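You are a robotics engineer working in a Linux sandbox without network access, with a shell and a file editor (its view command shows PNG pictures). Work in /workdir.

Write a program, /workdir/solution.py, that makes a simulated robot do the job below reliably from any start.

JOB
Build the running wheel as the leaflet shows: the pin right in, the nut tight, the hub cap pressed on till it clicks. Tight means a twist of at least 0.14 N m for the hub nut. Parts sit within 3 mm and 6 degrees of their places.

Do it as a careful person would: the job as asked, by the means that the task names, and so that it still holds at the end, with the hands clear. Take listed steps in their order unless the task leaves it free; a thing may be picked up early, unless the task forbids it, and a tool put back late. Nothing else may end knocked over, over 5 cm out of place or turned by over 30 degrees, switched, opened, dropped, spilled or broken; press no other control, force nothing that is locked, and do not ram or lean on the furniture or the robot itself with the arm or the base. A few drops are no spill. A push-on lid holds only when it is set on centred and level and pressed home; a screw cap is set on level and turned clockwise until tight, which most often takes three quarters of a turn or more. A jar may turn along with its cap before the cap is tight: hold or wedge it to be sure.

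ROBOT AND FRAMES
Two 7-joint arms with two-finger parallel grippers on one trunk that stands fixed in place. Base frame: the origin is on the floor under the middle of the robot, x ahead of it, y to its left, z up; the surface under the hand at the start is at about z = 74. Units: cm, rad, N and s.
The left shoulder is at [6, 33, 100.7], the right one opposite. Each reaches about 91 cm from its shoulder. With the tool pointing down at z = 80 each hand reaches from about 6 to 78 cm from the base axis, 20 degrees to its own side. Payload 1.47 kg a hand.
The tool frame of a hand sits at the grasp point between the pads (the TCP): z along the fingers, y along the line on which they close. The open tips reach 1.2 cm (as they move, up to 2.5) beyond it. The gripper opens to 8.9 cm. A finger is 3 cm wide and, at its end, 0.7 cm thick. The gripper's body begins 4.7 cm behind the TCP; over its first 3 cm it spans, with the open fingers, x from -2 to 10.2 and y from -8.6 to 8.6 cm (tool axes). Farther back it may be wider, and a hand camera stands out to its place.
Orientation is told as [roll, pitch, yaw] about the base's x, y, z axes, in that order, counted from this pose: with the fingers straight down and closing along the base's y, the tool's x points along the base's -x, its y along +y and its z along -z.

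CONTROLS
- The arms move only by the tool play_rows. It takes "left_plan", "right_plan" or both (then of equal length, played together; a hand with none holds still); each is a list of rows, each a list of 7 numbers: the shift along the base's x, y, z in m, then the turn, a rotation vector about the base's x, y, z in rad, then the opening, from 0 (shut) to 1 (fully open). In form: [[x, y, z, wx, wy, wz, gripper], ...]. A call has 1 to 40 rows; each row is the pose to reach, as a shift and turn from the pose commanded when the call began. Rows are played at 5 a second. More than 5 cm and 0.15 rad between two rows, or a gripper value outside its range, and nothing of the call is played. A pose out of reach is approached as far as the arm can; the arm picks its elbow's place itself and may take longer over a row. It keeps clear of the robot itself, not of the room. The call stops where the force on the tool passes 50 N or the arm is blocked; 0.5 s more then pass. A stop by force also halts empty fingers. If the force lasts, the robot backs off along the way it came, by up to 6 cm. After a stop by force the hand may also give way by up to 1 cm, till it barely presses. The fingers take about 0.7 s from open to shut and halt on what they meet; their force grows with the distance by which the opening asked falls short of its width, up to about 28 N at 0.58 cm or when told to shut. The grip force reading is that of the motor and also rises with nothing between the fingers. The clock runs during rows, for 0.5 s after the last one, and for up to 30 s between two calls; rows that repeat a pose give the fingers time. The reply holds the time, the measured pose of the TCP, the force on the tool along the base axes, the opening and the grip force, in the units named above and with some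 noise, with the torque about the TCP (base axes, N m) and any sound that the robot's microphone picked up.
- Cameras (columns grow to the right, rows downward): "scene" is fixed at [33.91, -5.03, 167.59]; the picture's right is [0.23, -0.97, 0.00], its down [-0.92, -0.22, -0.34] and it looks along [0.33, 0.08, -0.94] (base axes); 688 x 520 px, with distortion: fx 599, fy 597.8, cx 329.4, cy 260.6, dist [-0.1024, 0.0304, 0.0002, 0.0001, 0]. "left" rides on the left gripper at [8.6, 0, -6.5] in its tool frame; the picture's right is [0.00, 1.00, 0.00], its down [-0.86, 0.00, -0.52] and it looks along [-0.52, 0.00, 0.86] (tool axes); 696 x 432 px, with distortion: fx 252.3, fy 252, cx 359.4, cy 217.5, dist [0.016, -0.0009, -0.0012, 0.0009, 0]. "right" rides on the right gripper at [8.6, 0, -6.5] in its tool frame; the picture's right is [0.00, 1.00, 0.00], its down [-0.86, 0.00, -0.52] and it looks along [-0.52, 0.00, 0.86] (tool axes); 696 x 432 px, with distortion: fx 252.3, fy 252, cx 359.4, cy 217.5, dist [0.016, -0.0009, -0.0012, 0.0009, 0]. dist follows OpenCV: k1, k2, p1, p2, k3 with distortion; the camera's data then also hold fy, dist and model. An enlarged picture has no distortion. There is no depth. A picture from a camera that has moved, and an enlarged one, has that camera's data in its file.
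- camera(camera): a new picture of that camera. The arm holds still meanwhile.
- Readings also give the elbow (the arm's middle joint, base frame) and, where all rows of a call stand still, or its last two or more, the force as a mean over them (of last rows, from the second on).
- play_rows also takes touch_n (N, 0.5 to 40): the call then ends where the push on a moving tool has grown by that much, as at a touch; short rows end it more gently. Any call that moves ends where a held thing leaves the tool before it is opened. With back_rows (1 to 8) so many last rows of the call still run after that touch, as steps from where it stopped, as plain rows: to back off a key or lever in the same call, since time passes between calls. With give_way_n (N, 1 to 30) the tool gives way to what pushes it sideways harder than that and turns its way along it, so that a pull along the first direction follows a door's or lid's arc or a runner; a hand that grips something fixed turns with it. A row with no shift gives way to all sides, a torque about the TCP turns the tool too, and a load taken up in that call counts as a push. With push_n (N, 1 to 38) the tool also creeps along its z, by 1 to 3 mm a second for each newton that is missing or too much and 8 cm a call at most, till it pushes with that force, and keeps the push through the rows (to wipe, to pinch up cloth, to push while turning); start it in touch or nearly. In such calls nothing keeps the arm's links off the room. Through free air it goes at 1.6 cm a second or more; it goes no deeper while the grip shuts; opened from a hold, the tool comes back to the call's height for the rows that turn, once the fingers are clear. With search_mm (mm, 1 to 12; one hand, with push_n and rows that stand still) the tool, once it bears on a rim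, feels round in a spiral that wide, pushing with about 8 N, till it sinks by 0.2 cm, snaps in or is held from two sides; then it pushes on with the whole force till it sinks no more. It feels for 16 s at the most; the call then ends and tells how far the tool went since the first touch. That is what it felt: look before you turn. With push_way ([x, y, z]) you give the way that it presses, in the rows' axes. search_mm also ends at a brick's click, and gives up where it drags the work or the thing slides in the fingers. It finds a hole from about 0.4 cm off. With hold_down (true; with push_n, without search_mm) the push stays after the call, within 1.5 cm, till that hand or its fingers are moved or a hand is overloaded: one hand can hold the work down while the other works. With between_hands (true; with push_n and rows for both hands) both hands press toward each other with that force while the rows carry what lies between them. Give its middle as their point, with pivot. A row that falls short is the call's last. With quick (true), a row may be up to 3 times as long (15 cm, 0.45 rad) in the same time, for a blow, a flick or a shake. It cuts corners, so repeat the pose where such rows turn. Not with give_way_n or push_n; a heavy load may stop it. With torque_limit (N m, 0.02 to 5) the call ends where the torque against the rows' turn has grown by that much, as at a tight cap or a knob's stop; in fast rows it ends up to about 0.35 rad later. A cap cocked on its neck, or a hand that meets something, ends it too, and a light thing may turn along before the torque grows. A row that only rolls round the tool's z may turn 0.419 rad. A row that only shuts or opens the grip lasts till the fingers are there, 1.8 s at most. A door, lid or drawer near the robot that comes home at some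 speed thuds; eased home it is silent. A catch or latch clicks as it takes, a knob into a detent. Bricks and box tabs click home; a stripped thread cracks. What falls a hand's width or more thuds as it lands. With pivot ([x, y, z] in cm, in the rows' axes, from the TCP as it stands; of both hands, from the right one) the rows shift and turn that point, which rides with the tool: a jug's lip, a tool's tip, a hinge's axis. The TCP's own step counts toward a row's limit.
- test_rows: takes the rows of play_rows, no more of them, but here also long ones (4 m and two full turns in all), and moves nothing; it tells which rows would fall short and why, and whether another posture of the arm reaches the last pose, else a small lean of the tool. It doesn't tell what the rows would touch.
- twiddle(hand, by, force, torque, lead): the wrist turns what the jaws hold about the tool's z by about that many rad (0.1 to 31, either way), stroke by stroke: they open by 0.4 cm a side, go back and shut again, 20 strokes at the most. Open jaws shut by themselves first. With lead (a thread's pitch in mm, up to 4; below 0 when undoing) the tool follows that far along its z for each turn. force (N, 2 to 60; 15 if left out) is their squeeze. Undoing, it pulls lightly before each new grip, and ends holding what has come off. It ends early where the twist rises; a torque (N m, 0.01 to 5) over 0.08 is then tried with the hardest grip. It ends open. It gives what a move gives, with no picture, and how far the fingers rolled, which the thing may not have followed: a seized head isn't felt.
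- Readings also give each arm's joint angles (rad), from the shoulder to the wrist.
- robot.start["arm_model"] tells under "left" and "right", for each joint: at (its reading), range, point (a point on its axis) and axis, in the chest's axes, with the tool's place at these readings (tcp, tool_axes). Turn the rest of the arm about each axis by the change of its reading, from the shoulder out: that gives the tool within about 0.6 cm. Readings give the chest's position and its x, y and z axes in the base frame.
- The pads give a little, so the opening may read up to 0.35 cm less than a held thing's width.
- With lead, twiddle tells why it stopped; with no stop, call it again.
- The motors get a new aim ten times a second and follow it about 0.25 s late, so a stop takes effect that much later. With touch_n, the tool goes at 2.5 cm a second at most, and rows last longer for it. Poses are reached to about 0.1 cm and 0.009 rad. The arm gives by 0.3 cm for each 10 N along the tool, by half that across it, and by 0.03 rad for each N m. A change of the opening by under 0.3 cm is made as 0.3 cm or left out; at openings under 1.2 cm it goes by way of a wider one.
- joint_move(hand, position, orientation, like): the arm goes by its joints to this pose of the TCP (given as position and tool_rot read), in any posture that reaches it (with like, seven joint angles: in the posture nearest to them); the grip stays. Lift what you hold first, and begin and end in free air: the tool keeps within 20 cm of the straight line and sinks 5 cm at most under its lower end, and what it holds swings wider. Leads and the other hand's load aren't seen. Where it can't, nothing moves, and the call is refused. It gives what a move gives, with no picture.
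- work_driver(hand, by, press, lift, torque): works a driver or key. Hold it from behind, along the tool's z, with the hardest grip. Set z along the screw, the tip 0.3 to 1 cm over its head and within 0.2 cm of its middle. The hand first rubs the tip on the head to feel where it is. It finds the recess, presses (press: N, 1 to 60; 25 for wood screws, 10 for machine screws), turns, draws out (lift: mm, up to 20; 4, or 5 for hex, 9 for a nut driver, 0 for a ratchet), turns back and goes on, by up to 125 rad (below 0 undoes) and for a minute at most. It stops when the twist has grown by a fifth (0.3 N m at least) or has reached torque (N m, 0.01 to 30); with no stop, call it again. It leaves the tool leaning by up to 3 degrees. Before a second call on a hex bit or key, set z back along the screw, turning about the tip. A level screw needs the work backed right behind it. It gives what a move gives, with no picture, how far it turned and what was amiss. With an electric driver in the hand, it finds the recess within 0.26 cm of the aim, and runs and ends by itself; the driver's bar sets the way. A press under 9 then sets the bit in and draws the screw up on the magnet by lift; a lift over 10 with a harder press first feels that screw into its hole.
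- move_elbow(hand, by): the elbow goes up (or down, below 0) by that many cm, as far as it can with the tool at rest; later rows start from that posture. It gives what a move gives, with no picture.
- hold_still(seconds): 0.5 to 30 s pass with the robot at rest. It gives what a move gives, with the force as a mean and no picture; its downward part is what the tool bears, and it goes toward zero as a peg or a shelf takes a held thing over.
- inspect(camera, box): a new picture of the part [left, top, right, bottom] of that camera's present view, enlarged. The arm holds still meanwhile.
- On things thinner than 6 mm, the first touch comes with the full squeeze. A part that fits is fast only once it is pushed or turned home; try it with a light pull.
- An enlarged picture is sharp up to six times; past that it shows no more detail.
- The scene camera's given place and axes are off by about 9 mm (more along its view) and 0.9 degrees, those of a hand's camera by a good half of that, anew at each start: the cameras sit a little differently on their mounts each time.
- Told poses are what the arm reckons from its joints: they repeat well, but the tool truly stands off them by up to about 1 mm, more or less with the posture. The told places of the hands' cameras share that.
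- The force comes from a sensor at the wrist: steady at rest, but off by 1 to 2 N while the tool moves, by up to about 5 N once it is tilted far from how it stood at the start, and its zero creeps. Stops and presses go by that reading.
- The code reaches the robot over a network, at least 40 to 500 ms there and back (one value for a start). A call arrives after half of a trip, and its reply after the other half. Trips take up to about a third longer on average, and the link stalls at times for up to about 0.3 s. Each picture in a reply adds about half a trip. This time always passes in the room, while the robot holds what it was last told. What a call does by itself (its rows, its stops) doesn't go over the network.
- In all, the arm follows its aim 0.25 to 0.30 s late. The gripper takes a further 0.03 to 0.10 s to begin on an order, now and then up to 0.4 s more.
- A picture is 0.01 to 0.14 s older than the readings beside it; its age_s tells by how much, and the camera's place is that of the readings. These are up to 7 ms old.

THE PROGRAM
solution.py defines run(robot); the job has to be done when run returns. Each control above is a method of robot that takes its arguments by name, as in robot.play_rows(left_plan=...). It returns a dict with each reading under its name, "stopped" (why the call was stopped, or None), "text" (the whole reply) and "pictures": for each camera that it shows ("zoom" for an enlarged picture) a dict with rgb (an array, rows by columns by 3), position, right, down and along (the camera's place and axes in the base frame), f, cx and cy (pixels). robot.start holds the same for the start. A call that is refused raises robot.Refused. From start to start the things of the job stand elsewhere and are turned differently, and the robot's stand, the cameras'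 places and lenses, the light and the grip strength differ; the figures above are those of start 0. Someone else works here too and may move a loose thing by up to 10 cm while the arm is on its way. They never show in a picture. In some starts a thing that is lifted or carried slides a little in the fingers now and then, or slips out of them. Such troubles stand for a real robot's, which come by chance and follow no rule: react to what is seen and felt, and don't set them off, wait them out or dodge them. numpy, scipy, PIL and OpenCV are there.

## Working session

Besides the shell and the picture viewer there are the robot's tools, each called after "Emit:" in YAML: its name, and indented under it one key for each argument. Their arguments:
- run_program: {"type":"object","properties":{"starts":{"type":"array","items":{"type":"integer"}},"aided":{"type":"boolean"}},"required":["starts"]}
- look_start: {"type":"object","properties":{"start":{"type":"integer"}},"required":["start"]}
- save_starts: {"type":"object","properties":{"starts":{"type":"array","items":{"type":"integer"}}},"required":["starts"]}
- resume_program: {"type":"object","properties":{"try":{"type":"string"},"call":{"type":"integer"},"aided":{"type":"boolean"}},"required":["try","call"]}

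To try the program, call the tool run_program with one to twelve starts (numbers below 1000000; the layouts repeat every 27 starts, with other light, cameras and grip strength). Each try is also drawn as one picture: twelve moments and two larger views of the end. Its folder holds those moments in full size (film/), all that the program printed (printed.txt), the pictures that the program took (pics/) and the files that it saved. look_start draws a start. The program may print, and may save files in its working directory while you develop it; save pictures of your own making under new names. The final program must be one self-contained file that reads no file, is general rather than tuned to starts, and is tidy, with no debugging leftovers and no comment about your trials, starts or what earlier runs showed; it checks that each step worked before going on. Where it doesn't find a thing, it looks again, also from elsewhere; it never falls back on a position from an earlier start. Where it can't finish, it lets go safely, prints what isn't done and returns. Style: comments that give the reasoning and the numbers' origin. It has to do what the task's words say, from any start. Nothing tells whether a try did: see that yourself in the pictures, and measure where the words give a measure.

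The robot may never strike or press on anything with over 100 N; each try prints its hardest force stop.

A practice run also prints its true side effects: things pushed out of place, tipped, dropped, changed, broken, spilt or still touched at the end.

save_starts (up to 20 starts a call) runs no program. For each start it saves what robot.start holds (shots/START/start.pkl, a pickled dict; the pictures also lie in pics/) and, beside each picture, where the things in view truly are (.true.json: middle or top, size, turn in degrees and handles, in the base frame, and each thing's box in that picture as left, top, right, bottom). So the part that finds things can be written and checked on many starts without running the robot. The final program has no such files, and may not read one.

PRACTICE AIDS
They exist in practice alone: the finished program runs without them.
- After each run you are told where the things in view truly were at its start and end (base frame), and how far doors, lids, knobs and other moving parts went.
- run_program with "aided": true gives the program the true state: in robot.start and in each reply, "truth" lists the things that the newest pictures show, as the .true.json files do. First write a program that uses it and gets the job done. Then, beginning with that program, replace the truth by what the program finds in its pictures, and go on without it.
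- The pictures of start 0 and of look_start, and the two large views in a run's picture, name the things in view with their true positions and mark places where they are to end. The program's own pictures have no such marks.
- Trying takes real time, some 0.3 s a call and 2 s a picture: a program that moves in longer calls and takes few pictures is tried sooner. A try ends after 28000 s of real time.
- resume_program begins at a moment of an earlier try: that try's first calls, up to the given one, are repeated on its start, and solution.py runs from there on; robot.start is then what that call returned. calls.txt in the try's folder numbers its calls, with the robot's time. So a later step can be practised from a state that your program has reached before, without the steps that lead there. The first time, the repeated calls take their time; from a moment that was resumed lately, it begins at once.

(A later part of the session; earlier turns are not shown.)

View /workdir/v/a.png

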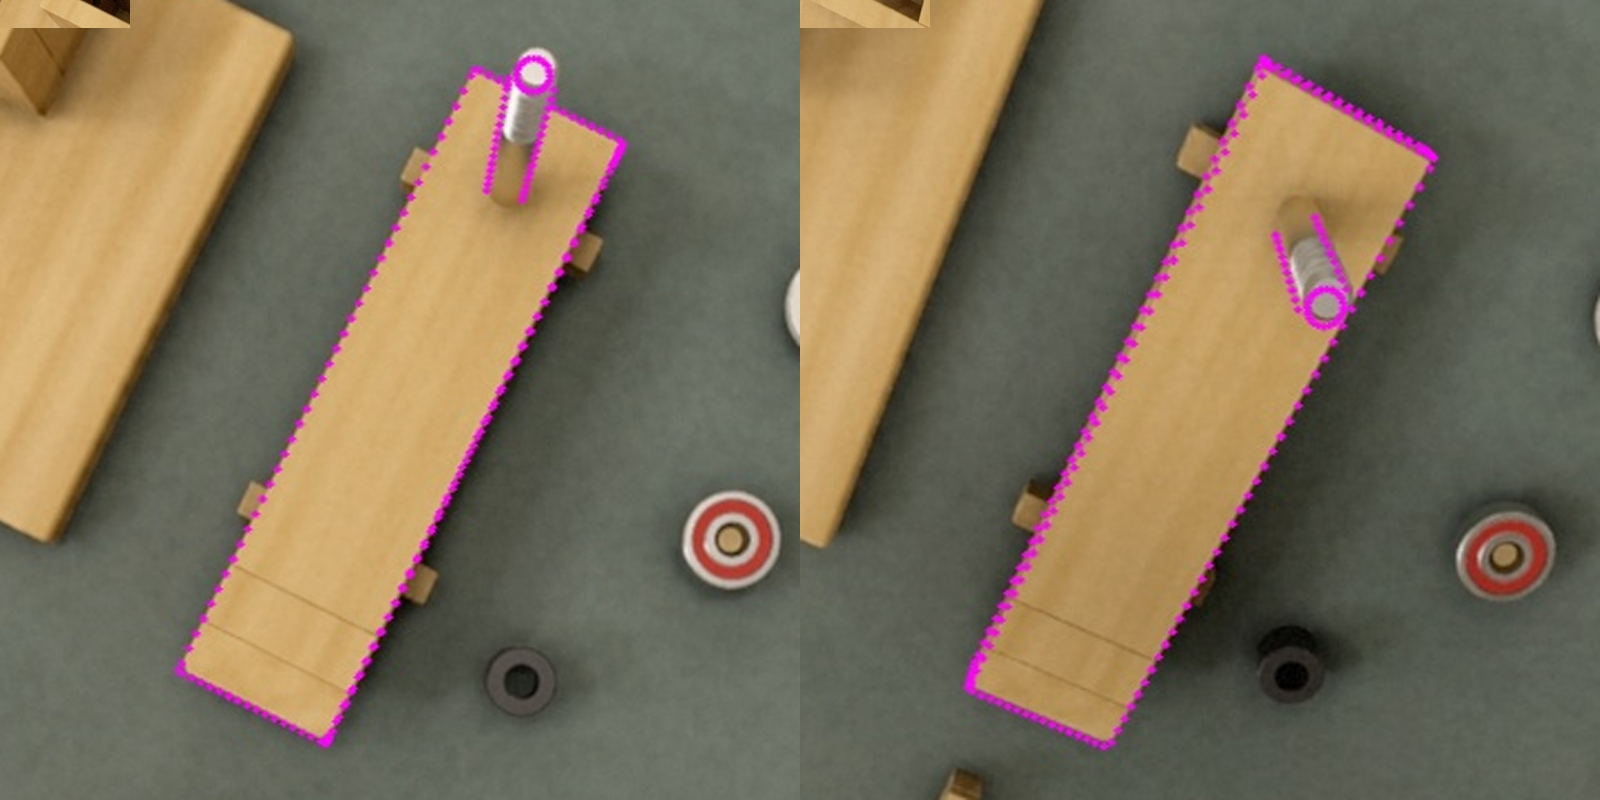

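```bash
cd /workdir; wc -l src/*
```

```text
   75 src/10_math.py
  160 src/20_vision.py
  167 src/25_shapes.py
   57 src/27_colour.py
   63 src/28_poses.py
  190 src/30_arm.py
  259 src/35_bench.py
  198 src/40_handle.py
  281 src/50_build.py
   22 src/60_run.py
 1472 total
```

```bash
cd /workdir; cat src/10_math* src/20_vision* src/25_shapes*
```

```text
import collections
import contextlib
import functools
import itertools

import cv2
import numpy as np
from scipy.spatial.transform import Rotation

X, Y, Z = np.eye(3)
DOWN = np.diag([-1.0, 1.0, -1.0])   # tool axes with the fingers down and the camera toward the robot
FAR = np.diag([1.0, -1.0, -1.0])    # the same with the camera on the far side: the middle of the wrist's range
LEVEL = np.array([[0, 0, 1.0], [0, -1, 0], [1, 0, 0]])     # fingers pointing ahead, camera on top


class Trouble(Exception):
    """A step did not work out; the caller may try it again."""


def norm(v):
    return float(np.linalg.norm(v))


def unit(v):
    v = np.asarray(v, float)
    return v / np.maximum(np.linalg.norm(v, axis=-1, keepdims=True), 1e-12)


def rotation(vector):
    return cv2.Rodrigues(np.asarray(vector, float))[0]


def turn(axis, degrees):
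    return rotation(unit(axis) * np.radians(degrees))


def rotvec(R):
    return Rotation.from_matrix(R).as_rotvec()


def angle(a, b):
    """Degrees between two directions."""
    return float(np.degrees(np.arccos(np.clip(unit(a) @ unit(b), -1, 1))))


def swing(a, b):
    """The smallest rotation that takes direction a to direction b."""
    return turn(np.cross(a, b) + 1e-9 * np.cross(a, [0.3, 0.5, 0.1]), angle(a, b))


def across(v, axis):
    """The part of v at right angles to axis."""
    return v - unit(axis) * (v @ unit(axis))


def frame(y, z):
    """Axes with this z, and their y as near to the given one as that allows."""
    z = unit(z)
    y = unit(across(np.asarray(y, float), z))
    return np.stack([np.cross(y, z), y, z], 1)


def crossing(rays):
    """The point nearest to some lines, each given by a point and a direction."""
    aside = [np.eye(3) - np.outer(way, way) for _, way in rays]
    return np.linalg.solve(sum(aside), sum(A @ point for A, (point, _) in zip(aside, rays)))


def leaning(yaw, lean):
    """Tool axes with the fingers pointing `lean` degrees from straight down, toward the heading `yaw`."""
    return turn(Z, yaw) @ turn(Y, -lean) @ FAR


def heading(way):
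    return float(np.degrees(np.arctan2(way[1], way[0])))


# ---------------------------------------------------------------- pictures and edge fitting

FAINT = 0.07     # the least step in tone, per pixel, that is an edge and not grain


def blur(image, sigma=1.0):
    return cv2.GaussianBlur(image, (0, 0), sigma)


def sample(image, uv):
    uv = np.clip(uv, -9999, 9999).astype(np.float32)
    return cv2.remap(image, uv[..., 0], uv[..., 1], cv2.INTER_LINEAR, borderMode=cv2.BORDER_REPLICATE)


class View:
    """A picture with its camera: place C and axes R (columns: right, down, along)."""

    def __init__(self, picture, C, R, gain=(1, 1, 1)):
        self.rgb = picture["rgb"].astype(np.float32) * np.float32(gain)
        self.f = np.array([picture["f"], picture.get("fy", picture["f"])])
        self.c = np.array([picture["cx"], picture["cy"]])
        self.dist = np.array(picture.get("dist", np.zeros(5)), float)
        self.C, self.R = C, R
        self.tones = blur(np.sqrt(self.rgb))   # the root lets edges in shadow count as well

    def pixel(self, points):
        q = (np.asarray(points, float) - self.C) @ self.R
        x, y = q[..., 0] / np.maximum(q[..., 2], 0.3), q[..., 1] / np.maximum(q[..., 2], 0.3)
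        k1, k2, p1, p2 = self.dist[:4]
        rr = np.minimum(x * x + y * y, 4)
        k = 1 + k1 * rr + k2 * rr * rr
        return np.stack([x * k + 2 * p1 * x * y + p2 * (rr + 2 * x * x),
                         y * k + 2 * p2 * x * y + p1 * (rr + 2 * y * y)], -1) * self.f + self.c

    def shows(self, uv, margin=3):
        rows, columns = self.rgb.shape[:2]
        return ((uv[..., 0] >= margin) & (uv[..., 0] < columns - margin)
                & (uv[..., 1] >= margin) & (uv[..., 1] < rows - margin))

    def ray(self, uv):
        uv = np.asarray(uv, float)
        K = np.array([[self.f[0], 0, self.c[0]], [0, self.f[1], self.c[1]], [0, 0, 1]])
        flat = cv2.undistortPoints(uv.reshape(-1, 1, 2), K, self.dist).reshape(uv.shape)
        return unit(np.concatenate([flat, np.ones(uv.shape[:-1] + (1,))], -1) @ self.R.T)

    def at_height(self, uv, z):
        ray = self.ray(uv)
        return self.C + ray * ((z - self.C[2]) / np.minimum(ray[..., 2], -1e-3))[..., None]

    def dulled(self, point):
        """The tones without the glints on steel about that point, which would outshine its true edges."""
        kernel = cv2.getStructuringElement(cv2.MORPH_ELLIPSE, (int(0.36 * self.scale(point)) | 1,) * 2)
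        return cv2.morphologyEx(self.tones, cv2.MORPH_OPEN, kernel)

    def scale(self, point):
        """Pixels to the centimetre at that point."""
        return self.f[0] / max((point - self.C) @ self.R[:, 2], 0.3)


# An outline is an array of samples, each of two points: one on the edge and one a little further along it.

def segment(a, b, n=20):
    a, b = np.array(a, float), np.array(b, float)
    points = a + (np.arange(n)[:, None] + 0.5) / n * (b - a)
    return np.stack([points, points + 0.01 * unit(b - a)], 1)


def circle(radius, height, at=np.zeros(3), axis=Z, step=0.2):
    t = np.linspace(0, 2 * np.pi, min(12 + int(6 * radius / step), 90), endpoint=False)[:, None]
    first = unit(across(np.array([0.3, 0.5, 0.1]), axis))
    out = np.cos(t) * first + np.sin(t) * np.cross(axis, first)
    points = at + height * axis + radius * out
    return np.stack([points, points + 0.01 * np.cross(axis, out)], 1)


def normals(view, outline):
    """The samples' pixels and the outline's normals there, to the left of its course."""
    uv = view.pixel(outline)
    return uv[..., 0, :], unit(uv[..., 1, :] - uv[..., 0, :])[..., ::-1] * [1, -1]


def strength(change):
    """In a colour picture any change is an edge; in a grey one only a rise along the normal."""
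    return np.linalg.norm(change, axis=2) if change.ndim == 3 else np.maximum(-change, 0)


def nearest_edges(image, uv, normal, reach):
    """For each sample, the best edge within `reach` pixels along its normal, and that edge's strength."""
    steps = np.arange(-reach - 1, reach + 2)
    along = normal[:, ::-1] * [1.5, -1.5]      # averaging along the edge quiets the grain
    profile = sum(sample(image, (uv + k * along)[:, None] + normal[:, None] * steps[:, None]) for k in (-1, 0, 1))
    slope, steps = strength(profile[:, :-2] - profile[:, 2:]) / 6, steps[1:-1]
    peak = np.zeros(slope.shape, bool)
    peak[:, 1:-1] = (slope[:, 1:-1] >= slope[:, :-2]) & (slope[:, 1:-1] > slope[:, 2:])
    j = np.clip(np.argmax(peak * np.sqrt(slope) * np.exp(-0.8 * (steps / reach) ** 2), 1), 1, 2 * reach - 1)
    i = np.arange(len(uv))
    a, b, c = slope[i, j - 1], slope[i, j], slope[i, j + 1]
    offset = steps[j] + np.clip(0.5 * (a - c) / np.minimum(a - 2 * b + c, -1e-9), -1, 1)
    return uv + normal * offset[:, None], b * peak[i, j]


def support(view, image, outlines, step):
    """How much edge there is under each of many trial outlines, which lie about `step` cm apart."""
    uv, normal = normals(view, outlines[:, ::1 + outlines.shape[1] // 120])
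    width = max(1.0, 0.6 * step * view.scale(outlines[0, 0, 0]))
    soft, normal = blur(image, width), (width + 0.7) * normal
    slope = strength(sample(soft, uv - normal) - sample(soft, uv + normal)) * view.shows(uv)
    return np.sqrt(np.minimum(slope / (np.percentile(slope, 97) + 1e-6), 1)).mean(1)


def best_shift(views, images, outlines, axes, sweep):
    """The shift, of up to `sweep` cm along each of `axes`, that lays the outlines on the most edge."""
    sweep = np.array(sweep, float)
    free = sweep[sweep > 0]
    step = (np.prod(2 * free) / 7 ** (1 + len(free))) ** (1 / len(free))
    shifts = np.stack(np.meshgrid(*[np.linspace(-s, s, 1 + int(2 * s / step + 0.9)) for s in sweep]), -1).reshape(-1, 3)
    return shifts[np.argmax(sum(support(view, image, outline + (shifts @ axes.T)[:, None, None], step)
                                for view, image, outline in zip(views, images, outlines)))]


def locate(views, edges, pose, slack, axes=np.eye(3), sweep=None, reaches=(12, 7, 4, 3), image=None):
    """Fit a rigid thing to the edges in some views. edges(view, p, R) is its outline at a pose. slack tells
    how far the true pose may be from the given one: cm along `axes`, then degrees about them. With sweep,
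    that many cm along each axis are searched first. Returns the pose, and the share of the outline that
    lies on an edge in the picture."""
    sigma, x = np.r_[slack[:3], np.radians(slack[3:])] + 1e-5, np.zeros(6)
    images = [view.tones if image is None else image(view) for view in views]

    def posed(x):
        return pose[0] + axes @ x[:3], rotation(axes @ x[3:]) @ pose[1]

    if sweep is not None:
        x[:3] = best_shift(views, images, [edges(view, *pose) for view in views], axes, sweep)
    for reach in reaches:
        (p, R), aims = posed(x), []
        for view, picture in zip(views, images):
            outline = edges(view, p, R)
            uv, normal = normals(view, outline)
            found, power = nearest_edges(picture, uv, normal, reach)
            weight = np.minimum(power / max(0.4 * np.median(power), FAINT), 1) ** 2
            aims.append(((outline[:, 0] - p) @ R, found, normal, weight * view.shows(uv), view.shows(uv)))
        weight, shown = [np.concatenate([aim[k] for aim in aims]) for k in (3, 4)]

        def misses(x):
            p, R = posed(x)
            return np.concatenate([((view.pixel(p + points @ R.T) - found) * normal).sum(1)
                                   for view, (points, found, normal, _, _) in zip(views, aims)])

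        for _ in range(3):
            miss = misses(x)
            J = np.stack([(misses(x + 1e-4 * step) - miss) / 1e-4 for step in np.eye(6)], 1)
            # Cauchy weights; neighbouring samples err alike, so five of them count as one.
            W = 0.2 * weight / (max(0.6, reach / 5) ** 2 + miss ** 2)
            x = x - np.linalg.solve(J.T @ (J * W[:, None]) + np.diag(sigma ** -2.0), J.T @ (W * miss) + x / sigma ** 2)
    near = max(1.5, 0.045 * views[0].scale(pose[0]))       # pixels; chamfers and knurls stray about half a millimetre
    share = np.sum((np.abs(misses(x)) < near) & (weight > 0.5)) / max(shown.sum(), 0.6 * len(shown))
    dbg_fit(views, edges, posed(x), share)  #DBG
    return posed(x), float(share)


# ---------------------------------------------------------------- shapes

class Box:
    def __init__(self, x, y, z):
        self.low, self.high = np.sort(np.array([x, y, z], float), 1).T

    def distance(self, points):
        """Below zero inside; outside it is never more than the true distance."""
        return np.maximum(self.low - points, points - self.high).max(-1)

    def lines(self, eye=None, step=0.3):
        corners = np.array(list(itertools.product(*zip(self.low, self.high))))
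        return [segment(a, b, n=int(min(4 + norm(a - b) / step, 40))) for a, b in itertools.combinations(corners, 2)
                if np.count_nonzero(a - b) == 1]

    def skin(self, step):
        sides = [np.linspace(a, b, 2 + int((b - a) / step)) for a, b in zip(self.low, self.high)]
        points = np.stack(np.meshgrid(*sides), -1).reshape(-1, 3)
        return points[self.distance(points) > -1e-6]


class Tube:
    """A cylinder or cone about the line from `at` along `axis`, between two heights on it."""

    def __init__(self, radii, heights, hole=-9.0, at=(0, 0, 0), axis=Z):
        self.radii, self.heights, self.hole = np.broadcast_to(radii, 2), np.array(heights, float), hole
        self.at, self.axis = np.array(at, float), axis

    def distance(self, points):
        h = (points - self.at) @ self.axis
        r = np.sqrt(np.maximum(((points - self.at) ** 2).sum(-1) - h * h, 0))
        return np.maximum(np.maximum(self.heights[0] - h, h - self.heights[1]),
                          np.maximum(r - np.interp(h, self.heights, self.radii), self.hole - r))

    def lines(self, eye):
        """The two straight sides of its silhouette, if it shows any from there."""
        toward, (r, r2), (h, h2) = eye - self.at, self.radii, self.heights
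        aside = across(toward, self.axis)
        cosine = (r + (r2 - r) * (toward @ self.axis - h) / (h2 - h)) / (norm(aside) + 1e-9)
        if abs(cosine) >= 1:
            return []
        outs = [rotation(self.axis * side * np.arccos(cosine)) @ unit(aside) for side in (-1, 1)]
        n = min(2 + int(7 * (h2 - h) * norm(aside) / norm(toward)), 30)
        return [segment(self.at + h * self.axis + r * out, self.at + h2 * self.axis + r2 * out, n=n) for out in outs]

    def skin(self, step):
        return np.concatenate([circle(np.interp(h, self.heights, self.radii), h, self.at, self.axis, step)[:, 0]
                               for h in np.linspace(*self.heights, 2 + int(np.ptp(self.heights) / step))])


class Thing:
    """A rigid thing at the pose (p, R): solids, and further edges that show on them, in its own frame."""

    def __init__(self, name, solids, marks=(), p=np.zeros(3), R=np.eye(3)):
        self.name, self.solids, self.marks, self.p, self.R = name, list(solids), list(marks), np.array(p, float), R

    def at(self, p, R=None):
        return Thing(self.name, self.solids, self.marks, p, self.R if R is None else R)

    def carried(self, p, R):
        """Where it is, if its pose is told in the frame (p, R)."""
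        return self.at(p + R @ self.p, R @ self.R)

    def within(self, p, R):
        """Its pose, told in the frame (p, R)."""
        return self.at((self.p - p) @ R, R.T @ self.R)

    def point(self, *local):
        return self.p + self.R @ np.array(local, float)

    def distance(self, points):
        local = (points - self.p) @ self.R
        return functools.reduce(np.minimum, (solid.distance(local) for solid in self.solids), np.full(local.shape[:-1], 99))

    def skin(self, step=0.5):
        return self.p + np.concatenate([solid.skin(step) for solid in self.solids]) @ self.R.T

    def outline(self, view, others=()):
        """The edges that a camera sees of it, past itself and past other things."""
        eye = (view.C - self.p) @ self.R
        lines = self.p + np.concatenate(self.marks + [l for solid in self.solids for l in solid.lines(eye)]) @ self.R.T
        start, way = lines[:, :1], unit(view.C - lines[:, :1])
        seen = self.distance(start + way * np.geomspace(0.05, 12, 36)[:, None]).min(1) > -0.012
        for other in others:
            seen &= other.distance(start + way * np.arange(0.3, min(norm(eye) - 3, 20), 0.3)[:, None]).min(1, initial=1) > 0.03
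        return lines[seen] if seen.any() else lines[:1]

    def fit(self, views, slack, others=(), about=None, **options):
        """The thing moved onto its edges in these views, and the share of its outline that was found.
        The slack is that of the point `about`, or else of its origin."""
        options["image"] = {"pin": lambda view: view.dulled(self.point(0, 0, -4)),
                            "hole": lambda view: view.tones.mean(2)}.get(self.name)
        start = (self.p if about is None else about, np.eye(3))
        local = self.within(*start)
        pose, share = locate(views, lambda view, p, R: local.carried(p, R).outline(view, others), start, slack, **options)
        return local.carried(*pose), share


def ring(name, radius, height, *marks):
    """A part with an 8.5 mm bore about its z, with the origin in its middle."""
    ends = (-height / 2, height / 2)
    return Thing(name, [Tube(radius, ends, 0.425)], [circle(r, h) for r in (radius, 0.425, *marks) for h in ends])


# The parts, as measured in enlarged pictures. Round parts go on with their -z ahead.
WASHER = ring("washer", 1.285, 0.4)
SPACER = ring("spacer", 0.795, 1.2)
BEARING = ring("bearing", 1.09, 0.7, 0.612, 0.9)
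NUT = ring("nut", 1.455, 1.4)
CAP = Thing("cap", [Tube(0.89, (-0.8, 0.5)), Tube((0.89, 0.45), (0.5, 0.8))],
            [circle(0.89, -0.8), circle(0.43, -0.8), circle(0.89, 0.5)])
PIN = Thing("pin", [Tube(0.78, (-1, 1)), Tube(0.3, (-6.8, -1)), Tube((0.17, 0.3), (-7.2, -6.8))],
            [circle(0.77, -1), circle(0.77, 0.98), circle(0.17, -7.2)])
DRUM = Thing("drum", [Tube(9.45, (0, 6.2), 9.1), Tube(9.45, (0, 0.35), 1.11), Tube(1.67, (0, 1.6), 1.11),
                      Tube(1.11, (0.4, 1.2), 0.453)],
             [circle(9.45, 0), circle(9.45, 6.2), circle(9.1, 6.2), circle(9.1, 0.35),
              circle(1.67, 1.6), circle(1.11, 1.6), circle(0.453, 1.2)])

# Foot and upright share one frame once they are joined: its origin is the floor of the socket, z runs up
# the upright, and the axle points along -x.
FACE, AXLE_TIP, AXLE_HEIGHT = -0.7, -7.1, 12.4
SOCKET_TOP, SOCKET_SIDE, PIN_HEIGHT = 3.4, 3.2, 1.8
AXLE_END = Thing("axle", [Tube(0.4, (AXLE_TIP + 0.12, AXLE_TIP + 1.6), at=Z * AXLE_HEIGHT, axis=X)],
                 [circle(0.28, AXLE_TIP, Z * AXLE_HEIGHT, X, 0.07)])
UPRIGHT = Thing("upright", [Box((FACE, -FACE), (-1.8, 1.8), (0, 14.6)),
                            Tube(0.4, (AXLE_TIP + 0.12, FACE), at=Z * AXLE_HEIGHT, axis=X)],
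                [circle(0.28, AXLE_TIP, Z * AXLE_HEIGHT, X)])
FOOT = Thing("foot", [Box((-10.5, 2.5), (-7.5, 7.5), (-1, 0)),
                      Box((-1.8, 1.8), (-SOCKET_SIDE, SOCKET_SIDE), (0, SOCKET_TOP))],
             Box((-0.72, 0.72), (-1.83, 1.83), (SOCKET_TOP - 1, SOCKET_TOP)).lines()
             + [circle(0.35, side * SOCKET_SIDE, Z * PIN_HEIGHT, Y) for side in (-1, 1)])
# The pin's holes are all that shows well where wood lies before wood. Their z points out of the wood, and their
# outline runs clockwise, so that only a step from dark inside to light outside counts.
HOLE = Thing("hole", [], [circle(0.34, 0, axis=-Z, step=0.07)])

# The workplace. What stands on and round the board is told from the middle of its top.
TABLE_Z, BOARD_TOP, PEG_SHOULDER = 74.0, 0.9, 0.8
TABLE = Thing("table", [Box((25, 130), (-80, 80), (0, TABLE_Z))])
BOARD = Thing("board", [Box((-14.5, 14.5), (-34, 34), (-BOARD_TOP, 0))])
FIXTURES = Thing("fixtures",
                 [Tube(0.7, (0, PEG_SHOULDER), at=(x, y, 0)) for x in (1.5, 7.5) for y in (-21.5, -28)]
                 + [Box((x - 0.5, x + 0.5), (-16.1, -10.9), (0, 1.3)) for x in (-2.55, 5.6)]      # upright's cradle
                 + [Box((-12.2, -10.2), (-11.9, -10.9), (0, 1.1)), Box((-11.7, -10.7), (-18.2, -16.8), (0, 0.4))])
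KEEP_OUT = [Thing("basket and wall", [Box((-2.8, 23), (-62, -36), (-1, 7.5)), Box((0, 21), (-60, -39), (0, 11)),
                                      Box((-80, 80), (-80, -62), (-1, 90))]),
            Thing("leaflet", [Box((0, 40), (-26, 26), (-9, 0))], p=(18.6, 0, -BOARD_TOP), R=turn(Y, -55))]


def fingertips(opening):
    """How far the tips stand beyond the TCP: they swing on 5 cm links, furthest out at an opening of 2.1 cm."""
    return np.sqrt(25 - (opening / 2 - 1.05) ** 2) - 2.47


@functools.lru_cache(None)
def hand_shape(millimetres):
    """The gripper in its tool frame at an opening, and points on its skin, closer together on the fingers."""
    half, tip = millimetres / 20, fingertips(millimetres / 10)
    fingers = [Box((-wide, wide), (side * half, side * (half + thick)), (tip - back, tip - front))
               for side in (-1, 1) for wide, thick, back, front in ((1.45, 0.75, 0.8, 0), (1.6, 1.3, 4.3, 0.8))]
    span = 5 + 0.8 * half
    body = [Box((-1.6, 1.6), (side * half, side * (half + 3.4)), (tip - 7, tip - 4.3)) for side in (-1, 1)]
    body += [Box((-2.2, 3.75), (-span, span), (-7.7, -4.7)), Box((-3.75, 3.75), (-5.2, 5.2), (-14, -7.7)),
             Box((-6.1, 0), (-3.5, 3.5), (-12.3, -8)), Box((7.3, 10.8), (-2.6, 2.6), (-10.2, -6)),     # box, camera
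             Tube(4.8, (-28, -14))]
    return Thing("hand", fingers + body), np.concatenate([Thing("", fingers).skin(0.4), Thing("", body).skin(1.4)])
```

```bash
cd /workdir; cat src/27_colour* src/28_poses* src/30_arm*
```

```text
# ---------------------------------------------------------------- finding things by their colour

CELL = 0.1      # cm to a pixel of a top view

# What each thing's patch of colour is like from above: its area (cm2), its length, its height over the
# table, and the width of specks and of gaps that do not count (cm).
PATCH = {"board": (1300, 68, 0.9, 1.5, 0.3), "foot": (192, 15.5, 2.5, 0.8, 0.3), "upright": (53, 14.8, 3.0, 0.8, 0.3),
         "drum": (290, 21, 4.0, 0.3, 2.0), "pin": (3.3, 2.1, 1.5, 0.5, 0.3), "washer": (4.7, 2.55, 2.0, 0.4, 0.3),
         "spacer": (2.4, 1.8, 1.5, 0.4, 0.3), "bearing": (1.4, 1.75, 2.3, 0.1, 0.3), "nut": (7.0, 3.1, 1.8, 0.4, 0.3),
         "cap": (2.6, 1.8, 1.8, 0.3, 0.3)}


def coloured(view, name):
    """The pixels that have this thing's colour. Light and exposure differ from picture to picture, so colours
    are taken as multiples of the board's, or failing that of the table's, which is (2.2, 1.7, 1.45) boards."""
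    rgb = blur(view.rgb, 0.7)
    r, g, b = rgb.transpose(2, 0, 1)
    board = (r < 1.05 * g) & (r > 0.72 * g) & (b < 1.1 * g) & (r < 0.7 * np.percentile(r, 92))    # dull green
    light = np.median(rgb[board], 0) if board.mean() > 0.1 else np.median(rgb, (0, 1)) / [2.2, 1.7, 1.45]
    r, g, b = (rgb / light).transpose(2, 0, 1)
    if name == "board":
        return board & (g < 1.35)
    if name == "spacer":                                            # black, without a shadow's green
        return (g < 0.42) | ((g < 1.1) & (r > 1.07 * g) & (b > 0.9 * g))
    if name in ("pin", "bearing"):                                  # red head, red seal
        return (r > 1.1) & (g < 0.55 * r)
    if name in ("cap", "drum"):                                     # mint
        return (g > 0.6) & (g > np.where(g > 1.4, 1, 1.13) * r) & (b > 1.06 * r)
    if name == "nut":                                               # yellow
        return (g > 0.7) & (b < 0.42 * g)
    if name == "washer":                                            # white
        return (b > 1.8) & (b > 0.98 * g) & (g < 1.02 * r)
    return (r > 1.1 * g) & (g > 1.1) & (b > 0.45 * g) & (b < 0.8 * g)      # beech wood


def patches(views, name):
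    """The patches on the table that could be this thing: for each how unlike it is, its middle, and the
    direction of its length. The views are laid over each other, as a big thing may fill more than one."""
    area, length, height, speck, gap = PATCH[name]
    corner = np.array([20, -45, TABLE_Z + height])      # of the 80 x 105 cm that the arms can reach
    coarse = corner + np.stack(np.meshgrid(np.arange(80) + 0.5, np.arange(105) + 0.5, 0), -1)[:, :, 0]
    mask = np.zeros((round(105 / CELL), round(80 / CELL)), np.uint8)
    for view in views:
        uv = cv2.resize(view.pixel(coarse).astype(np.float32), mask.shape[::-1])
        mask |= (sample(coloured(view, name).astype(np.float32), uv) > 0.5) & view.shows(uv)
    for operation, width in ((cv2.MORPH_OPEN, speck), (cv2.MORPH_CLOSE, gap)):
        mask = cv2.morphologyEx(mask, operation, cv2.getStructuringElement(cv2.MORPH_ELLIPSE, (round(width / CELL),) * 2))
    dbg_mask(name, mask)  #DBG
    _, labels, stats, _ = cv2.connectedComponentsWithStats(mask)
    misfit = np.abs(np.log(stats[:, 4] * CELL ** 2 / area))
    for k in np.flatnonzero(misfit[1:] < 1) + 1:
        middle, sides, degrees = cv2.minAreaRect(np.argwhere(labels == k)[:, ::-1].astype(np.float32))
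        unlike = misfit[k] + 2 * abs(np.log((max(sides) + 1) * CELL / length))
        if unlike < 1.2:
            yield unlike, corner + CELL * np.r_[middle, 0], turn(Z, degrees + 90 * (sides[1] > sides[0])) @ X


# ---------------------------------------------------------------- how a loose thing lies

SURE = 0.55     # the least share of its outline that a thing must show to count as found
THERE = 0.38    # and to count as still being where it was; bare table or board gives under 0.2


def rough_pose(shape, p, way):
    """A thing's likely pose from the middle of its patch of colour and the direction of that patch's length."""
    if shape.name == "foot":
        R = frame(way * np.sign(way[1]), Z)
        return shape.at(p + R @ [4, 0, -0.6], R)
    if shape.name == "upright":
        way = way * np.sign(way[0])
        return shape.at(p - 7.3 * way - 0.4 * Z, frame(np.cross(Z, way), way))
    return shape.at(p - 3.3 * Z * (shape.name == "drum"), np.eye(3))


def close_up(thing):
    """Where to aim at a thing, how many cm the picture is to span, and from how far."""
    middle, size, distance = {"foot": ((-4, 0, 1), 22, 30), "upright": ((-2, 0, 7.5), 20, 28), "drum": ((0, 0, 3), 25, 32),
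                              "pin": ((0, 0, 0), 16, 24)}.get(thing.name, ((0, 0, 0), 7, 22))
    return thing.point(*middle), size, distance


def trial_poses(guess, middle, views):
    """Groups of poses in which a thing may lie about this middle, the likelier group first."""
    if guess.name in ("foot", "upright"):
        yield [guess]
        yield [guess.at(guess.p - middle).carried(middle, turn(Z, 180))]
    elif guess.name == "drum":
        yield [guess]
    elif guess.name == "pin":
        # The red head is known; the shaft is tried all round it, level or sloping over an edge.
        turns = np.array([turn(Z, yaw) @ turn(Y, 90 - slope) for yaw in range(0, 360, 3) for slope in range(-16, 21, 4)])
        lines = np.concatenate([line for solid in guess.solids for line in solid.lines(-30 * X)])
        outlines = middle + np.einsum("mij,nkj->mnki", turns, lines)
        score = sum(support(view, view.tones, outlines, 0.15) for view in views)
        for _ in range(3):
            best = turns[np.argmax(score)]
            score[turns[:, :, 2] @ best[:, 2] > 0.98] = 0
            yield [guess.at(middle, best)]
    else:
        both = guess.name == "cap"      # the only one whose two ends differ
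        yield [guess.at(middle, turn(Y, tilt)) for tilt in (0, 180)[:1 + both]]
        yield [guess.at(middle, turn(Z, yaw) @ turn(Y, tilt)) for tilt, yaws in (
            (90, range(0, 180 + 180 * both, 30)), (25, range(0, 360, 60)), (155, range(0, 360 * both, 60))) for yaw in yaws]


def fit_loose(guess, middle, views, others):
    """The pose that explains the most edge, and the share of the outline that it explains."""
    sweep = {"foot": [2.5, 2.5, 0], "upright": [2, 2, 1], "drum": [2.5, 2.5, 1], "pin": None}.get(guess.name, [0.8] * 3)
    results = []
    for group in trial_poses(guess, middle, views):
        for trial in group:
            thing, share = trial.fit(views, [1, 1, 1, 12, 12, 12], others, sweep=sweep)
            # Edges found count for a pose and edges missing against it: that tells a cap's two ends apart.
            results.append(((share - 0.5) * len(thing.outline(views[0])) ** 0.3, share, thing))
        _, share, thing = max(results, key=lambda result: result[0])
        if share > 0.8:
            break
    return thing, share


# ---------------------------------------------------------------- one arm and its camera

OPEN = 8.88          # cm, the full opening
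CAMERA_AT = np.array([8.6, 0.0, -6.5])                       # as built, in the tool frame
CAMERA_AXES = np.stack([Y, unit([-0.856, 0, -0.517]), unit([-0.517, 0, 0.856])], 1)


def finger_outline(side):
    """Edges of one fully open finger against the room, in the tool frame (measured in hand pictures).
    They run clockwise in the picture, so that their normals point from the black finger to the room."""
    edges = [([1.6, 5.07, -0.37], [1.6, 5.07, 0.63], 15), ([1.4, 4.92, 1.18], [1.4, 4.67, 1.18], 6),
             ([0.9, 4.42, 1.13], [-0.9, 4.42, 1.13], 20), ([-1.47, 4.42, 0.43], [-1.47, 4.42, -2.2], 30)]
    return np.concatenate([segment(*(np.array([a, b]) * [1, side, 1])[::-side], n) for a, b, n in edges])


class Arm:
    def __init__(self, robot, side):
        self.robot, self.side = robot, side
        self.mirror = 1 if side == "right" else -1
        model, chest = robot.start["arm_model"][side], np.array(robot.start["chest axes"]).T
        origin = np.array(robot.start["chest position"])
        self.zero, self.limits = np.array(model["at"]), np.array(model["range"])
        self.points = np.array(model["point"]) @ chest.T + origin
        self.axes = unit(np.array(model["axis"]) @ chest.T)
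        self.tool = (chest @ model["tcp"] + origin,
                     Rotation.from_matrix(chest @ np.array(model["tool_axes"]).T).as_matrix())
        self.lens = robot.start["pictures"][side]
        self.lens = View(self.lens, np.zeros(3), np.eye(3))
        self.camera_at, self.camera_axes, self.gain = CAMERA_AT, CAMERA_AXES, np.ones(3)
        self.read(robot.start)
        self.grip = self.opening
        self.load = None        # what the fingers hold, in the tool frame

    def read(self, reply):
        side = self.side
        self.p = np.array(reply[side + "_position"], float)
        self.R = Rotation.from_euler("xyz", reply[side + "_tool_rot"]).as_matrix() @ DOWN
        self.q = np.array(reply[side + "_joint angles"], float)
        self.opening = reply[side + "_opening"]
        self.force = np.array(reply.get(side + "_mean force", reply[side + "_wrist_force"]), float)
        self.torque = np.array(reply[side + "_torque"], float)
        self.at_rest = False
        dbg_reply(self, reply)  #DBG
        return reply

    def hand(self):
        return hand_shape(round(10 * self.opening))[0].at(self.p, self.R)

    def fingers(self):
        return Thing("fingers", self.hand().solids[:4], p=self.p, R=self.R)

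    def held(self):
        return self.load.carried(self.p, self.R)

    def skin(self, opening=None):
        """Points on the hand and on what it holds, in the tool frame."""
        points = hand_shape(round(10 * (self.opening if opening is None else opening)))[1]
        return points if self.load is None else np.concatenate([points, self.load.skin(0.8)])

    # Kinematics, from the arm model.

    def forward(self, q):
        R, t, points, axes = np.eye(3), np.zeros(3), [], []
        for point, axis, change in zip(self.points, self.axes, q - self.zero):
            points.append(R @ point + t)
            axes.append(R @ axis)
            step = rotation(axis * change)
            R, t = R @ step, t + R @ (point - step @ point)
        return R @ self.tool[0] + t, R @ self.tool[1], np.array(points), np.array(axes)

    def solve(self, p, R, q):
        """Joint angles for a pose, found from the guess q, with the elbow kept up; None if out of reach."""
        q = np.array(q, float)
        for k in range(60):
            here, turned, points, axes = self.forward(q)
            error = np.r_[(p - here) / 30, rotvec(R @ turned.T)]
            J = np.vstack([np.cross(axes, here - points).T / 30, axes.T])
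            inverse = J.T @ np.linalg.inv(J @ J.T + 1e-4 * np.eye(6))
            elbow = -0.7 * q[2] * np.eye(7)[2] * (k < 45)
            step = inverse @ error + elbow - inverse @ (J @ elbow)
            q = np.clip(q + step * min(1, 0.4 / (np.abs(step).max() + 1e-9)),
                        self.limits[:, 0] + 0.08, self.limits[:, 1] - 0.08)
            if np.abs(step).max() < 2e-3 and norm(error) < 1e-3:
                break
        # An elbow straighter than 0.6 rad leaves no reach in hand for small corrections.
        return q if norm(error) < 2e-3 and q[3] > 0.6 else None

    def posture(self, p, R):
        """An elbow-up posture for a pose, with the wrist joint above the line of the tool."""
        flange = p - 24.7 * R[:, 2] - self.points[0]
        bearing = self.mirror * np.arctan2(flange[1], flange[0])
        best = None
        wrists = ((0, 1.1), (-1.2, 0.8), (1.2, 0.8), (-2.2, 1.2), (2.2, 1.2))
        for fifth, sixth in wrists if R[2, 2] > -0.9 else wrists[:1]:
            q = np.array([bearing, 0.5, 0, 1.7, fifth, sixth, 0])
            _, turned, _, axes = self.forward(q)
            q[6] = rotvec(R @ (swing(turned[:, 2], R[:, 2]) @ turned).T) @ R[:, 2] * (axes[6] @ turned[:, 2])
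            q = self.solve(p, R, q)
            if q is not None:
                cost = abs(q[2]) + 0.2 * abs(q[4]) + 2 * max(0, -q[5] - 0.3) + max(0, abs(q[6]) - 2.7)
                if best is None or cost < best[0]:
                    best = cost, q
        return None if best is None or best[0] > 1.2 else best[1]

    # Moves.

    def play(self, rows, **options):
        return self.read(self.robot.play_rows(**{self.side + "_plan": rows}, **options))

    def row(self, shift=np.zeros(3), spin=np.zeros(3)):
        return [*map(float, shift / 100), *map(float, spin), float(np.clip(self.grip / OPEN, 0, 1))]

    def move(self, p, R=None, step=3.5, rest=0, **options):
        """Straight to a pose, `step` cm a row, then `rest` rows of standing still."""
        while True:
            shift, spin = np.array(p) - self.p, rotvec((self.R if R is None else R) @ self.R.T)
            n = int(max(1, np.ceil(norm(shift) / step), np.ceil(norm(spin) / 0.13)))
            rows = [self.row(shift * k / n, spin * k / n) for k in range(1, n + 1)] + [self.row(shift, spin)] * rest
            reply = self.play(rows[:40], **options)
            if reply["stopped"] or n <= 40:
                return reply

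    def settle(self, p, R=None, within=0.04, tries=3, **options):
        """Move, then correct the millimetre of play in the joints by the readings."""
        for _ in range(tries):
            reply = self.move(p, R, **options)
            if reply["stopped"] or norm(self.p - p) < within:
                break
        return reply

    def jaws(self, opening, rows=1):
        self.grip = opening
        return self.play([self.row()] * rows)

    def shift(self, way, step=3.5, rest=0, **options):
        """Move by this much from the pose last asked for, so that no play is taken up sideways."""
        n = int(np.ceil(norm(way) / step))
        return self.play([self.row(way * min(k + 1, n) / n) for k in range(n + rest)], **options)

    def joints_to(self, p, R, q):
        orientation = Rotation.from_matrix(R @ DOWN).as_euler("xyz")
        return self.read(self.robot.joint_move(hand=self.side, position=list(map(float, p)),
                                               orientation=list(map(float, orientation)), like=list(map(float, q))))

    def feel(self, seconds=0.5):
        self.read(self.robot.hold_still(seconds=seconds))
        self.at_rest = True
        return self.force

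    # Pictures. Their pose comes from the tool's readings and the calibrated mount.

    def eye(self, p=None, R=None):
        p, R = (self.p, self.R) if p is None else (p, R)
        return p + R @ self.camera_at, R @ self.camera_axes

    def enlarge(self, box):
        if not self.at_rest:
            self.feel()     # the arm creeps a few tenths of a millimetre just after a move
        picture = self.robot.inspect(camera=self.side, box=[int(b) for b in box])["pictures"]["zoom"]
        view = View(picture, *self.eye(), self.gain)
        dbg_view(self, view)  #DBG
        return view

    def zoom(self, point, size):
        """An enlarged picture, `size` cm high at that point; six times is the most that stays sharp."""
        self.lens.C, self.lens.R = self.eye()
        whole = np.array(self.lens.rgb.shape[1::-1])
        half = whole / 2 * np.clip(size * self.lens.scale(point) / whole[1], 1 / 6, 0.95)
        middle = np.clip(self.lens.pixel(point), half, whole - half)
        return self.enlarge(np.r_[middle - half, middle + half])

    def calibrate(self):
        """The camera sits up to about a centimetre off its nominal mount. The open fingers are the one
        thing in view whose place in the tool frame is known, so the mount is fitted to their edges."""
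        views = [self.enlarge(box) for box in ([130, 240, 310, 432], [410, 240, 590, 432])]
        for view in views:
            view.C, view.R = np.zeros(3), np.eye(3)

        def edges(view, p, R):
            return p + (finger_outline(1 if view is views[1] else -1) - CAMERA_AT) @ CAMERA_AXES @ R.T

        (p, R), share = locate(views, edges, (np.zeros(3), np.eye(3)), [0.8] * 3 + [0.4] * 3, sweep=[2, 2, 2],
                               reaches=(14, 8, 5, 3), image=lambda view: view.tones.max(2))
        if share > 0.85:
            self.camera_axes = CAMERA_AXES @ R.T
            self.camera_at = CAMERA_AT - self.camera_axes @ p
        dbg(self.side, 'cal', self.camera_at - CAMERA_AT, np.degrees(rotvec(self.camera_axes @ CAMERA_AXES.T)), share)  #DBG
        return share > 0.85
```

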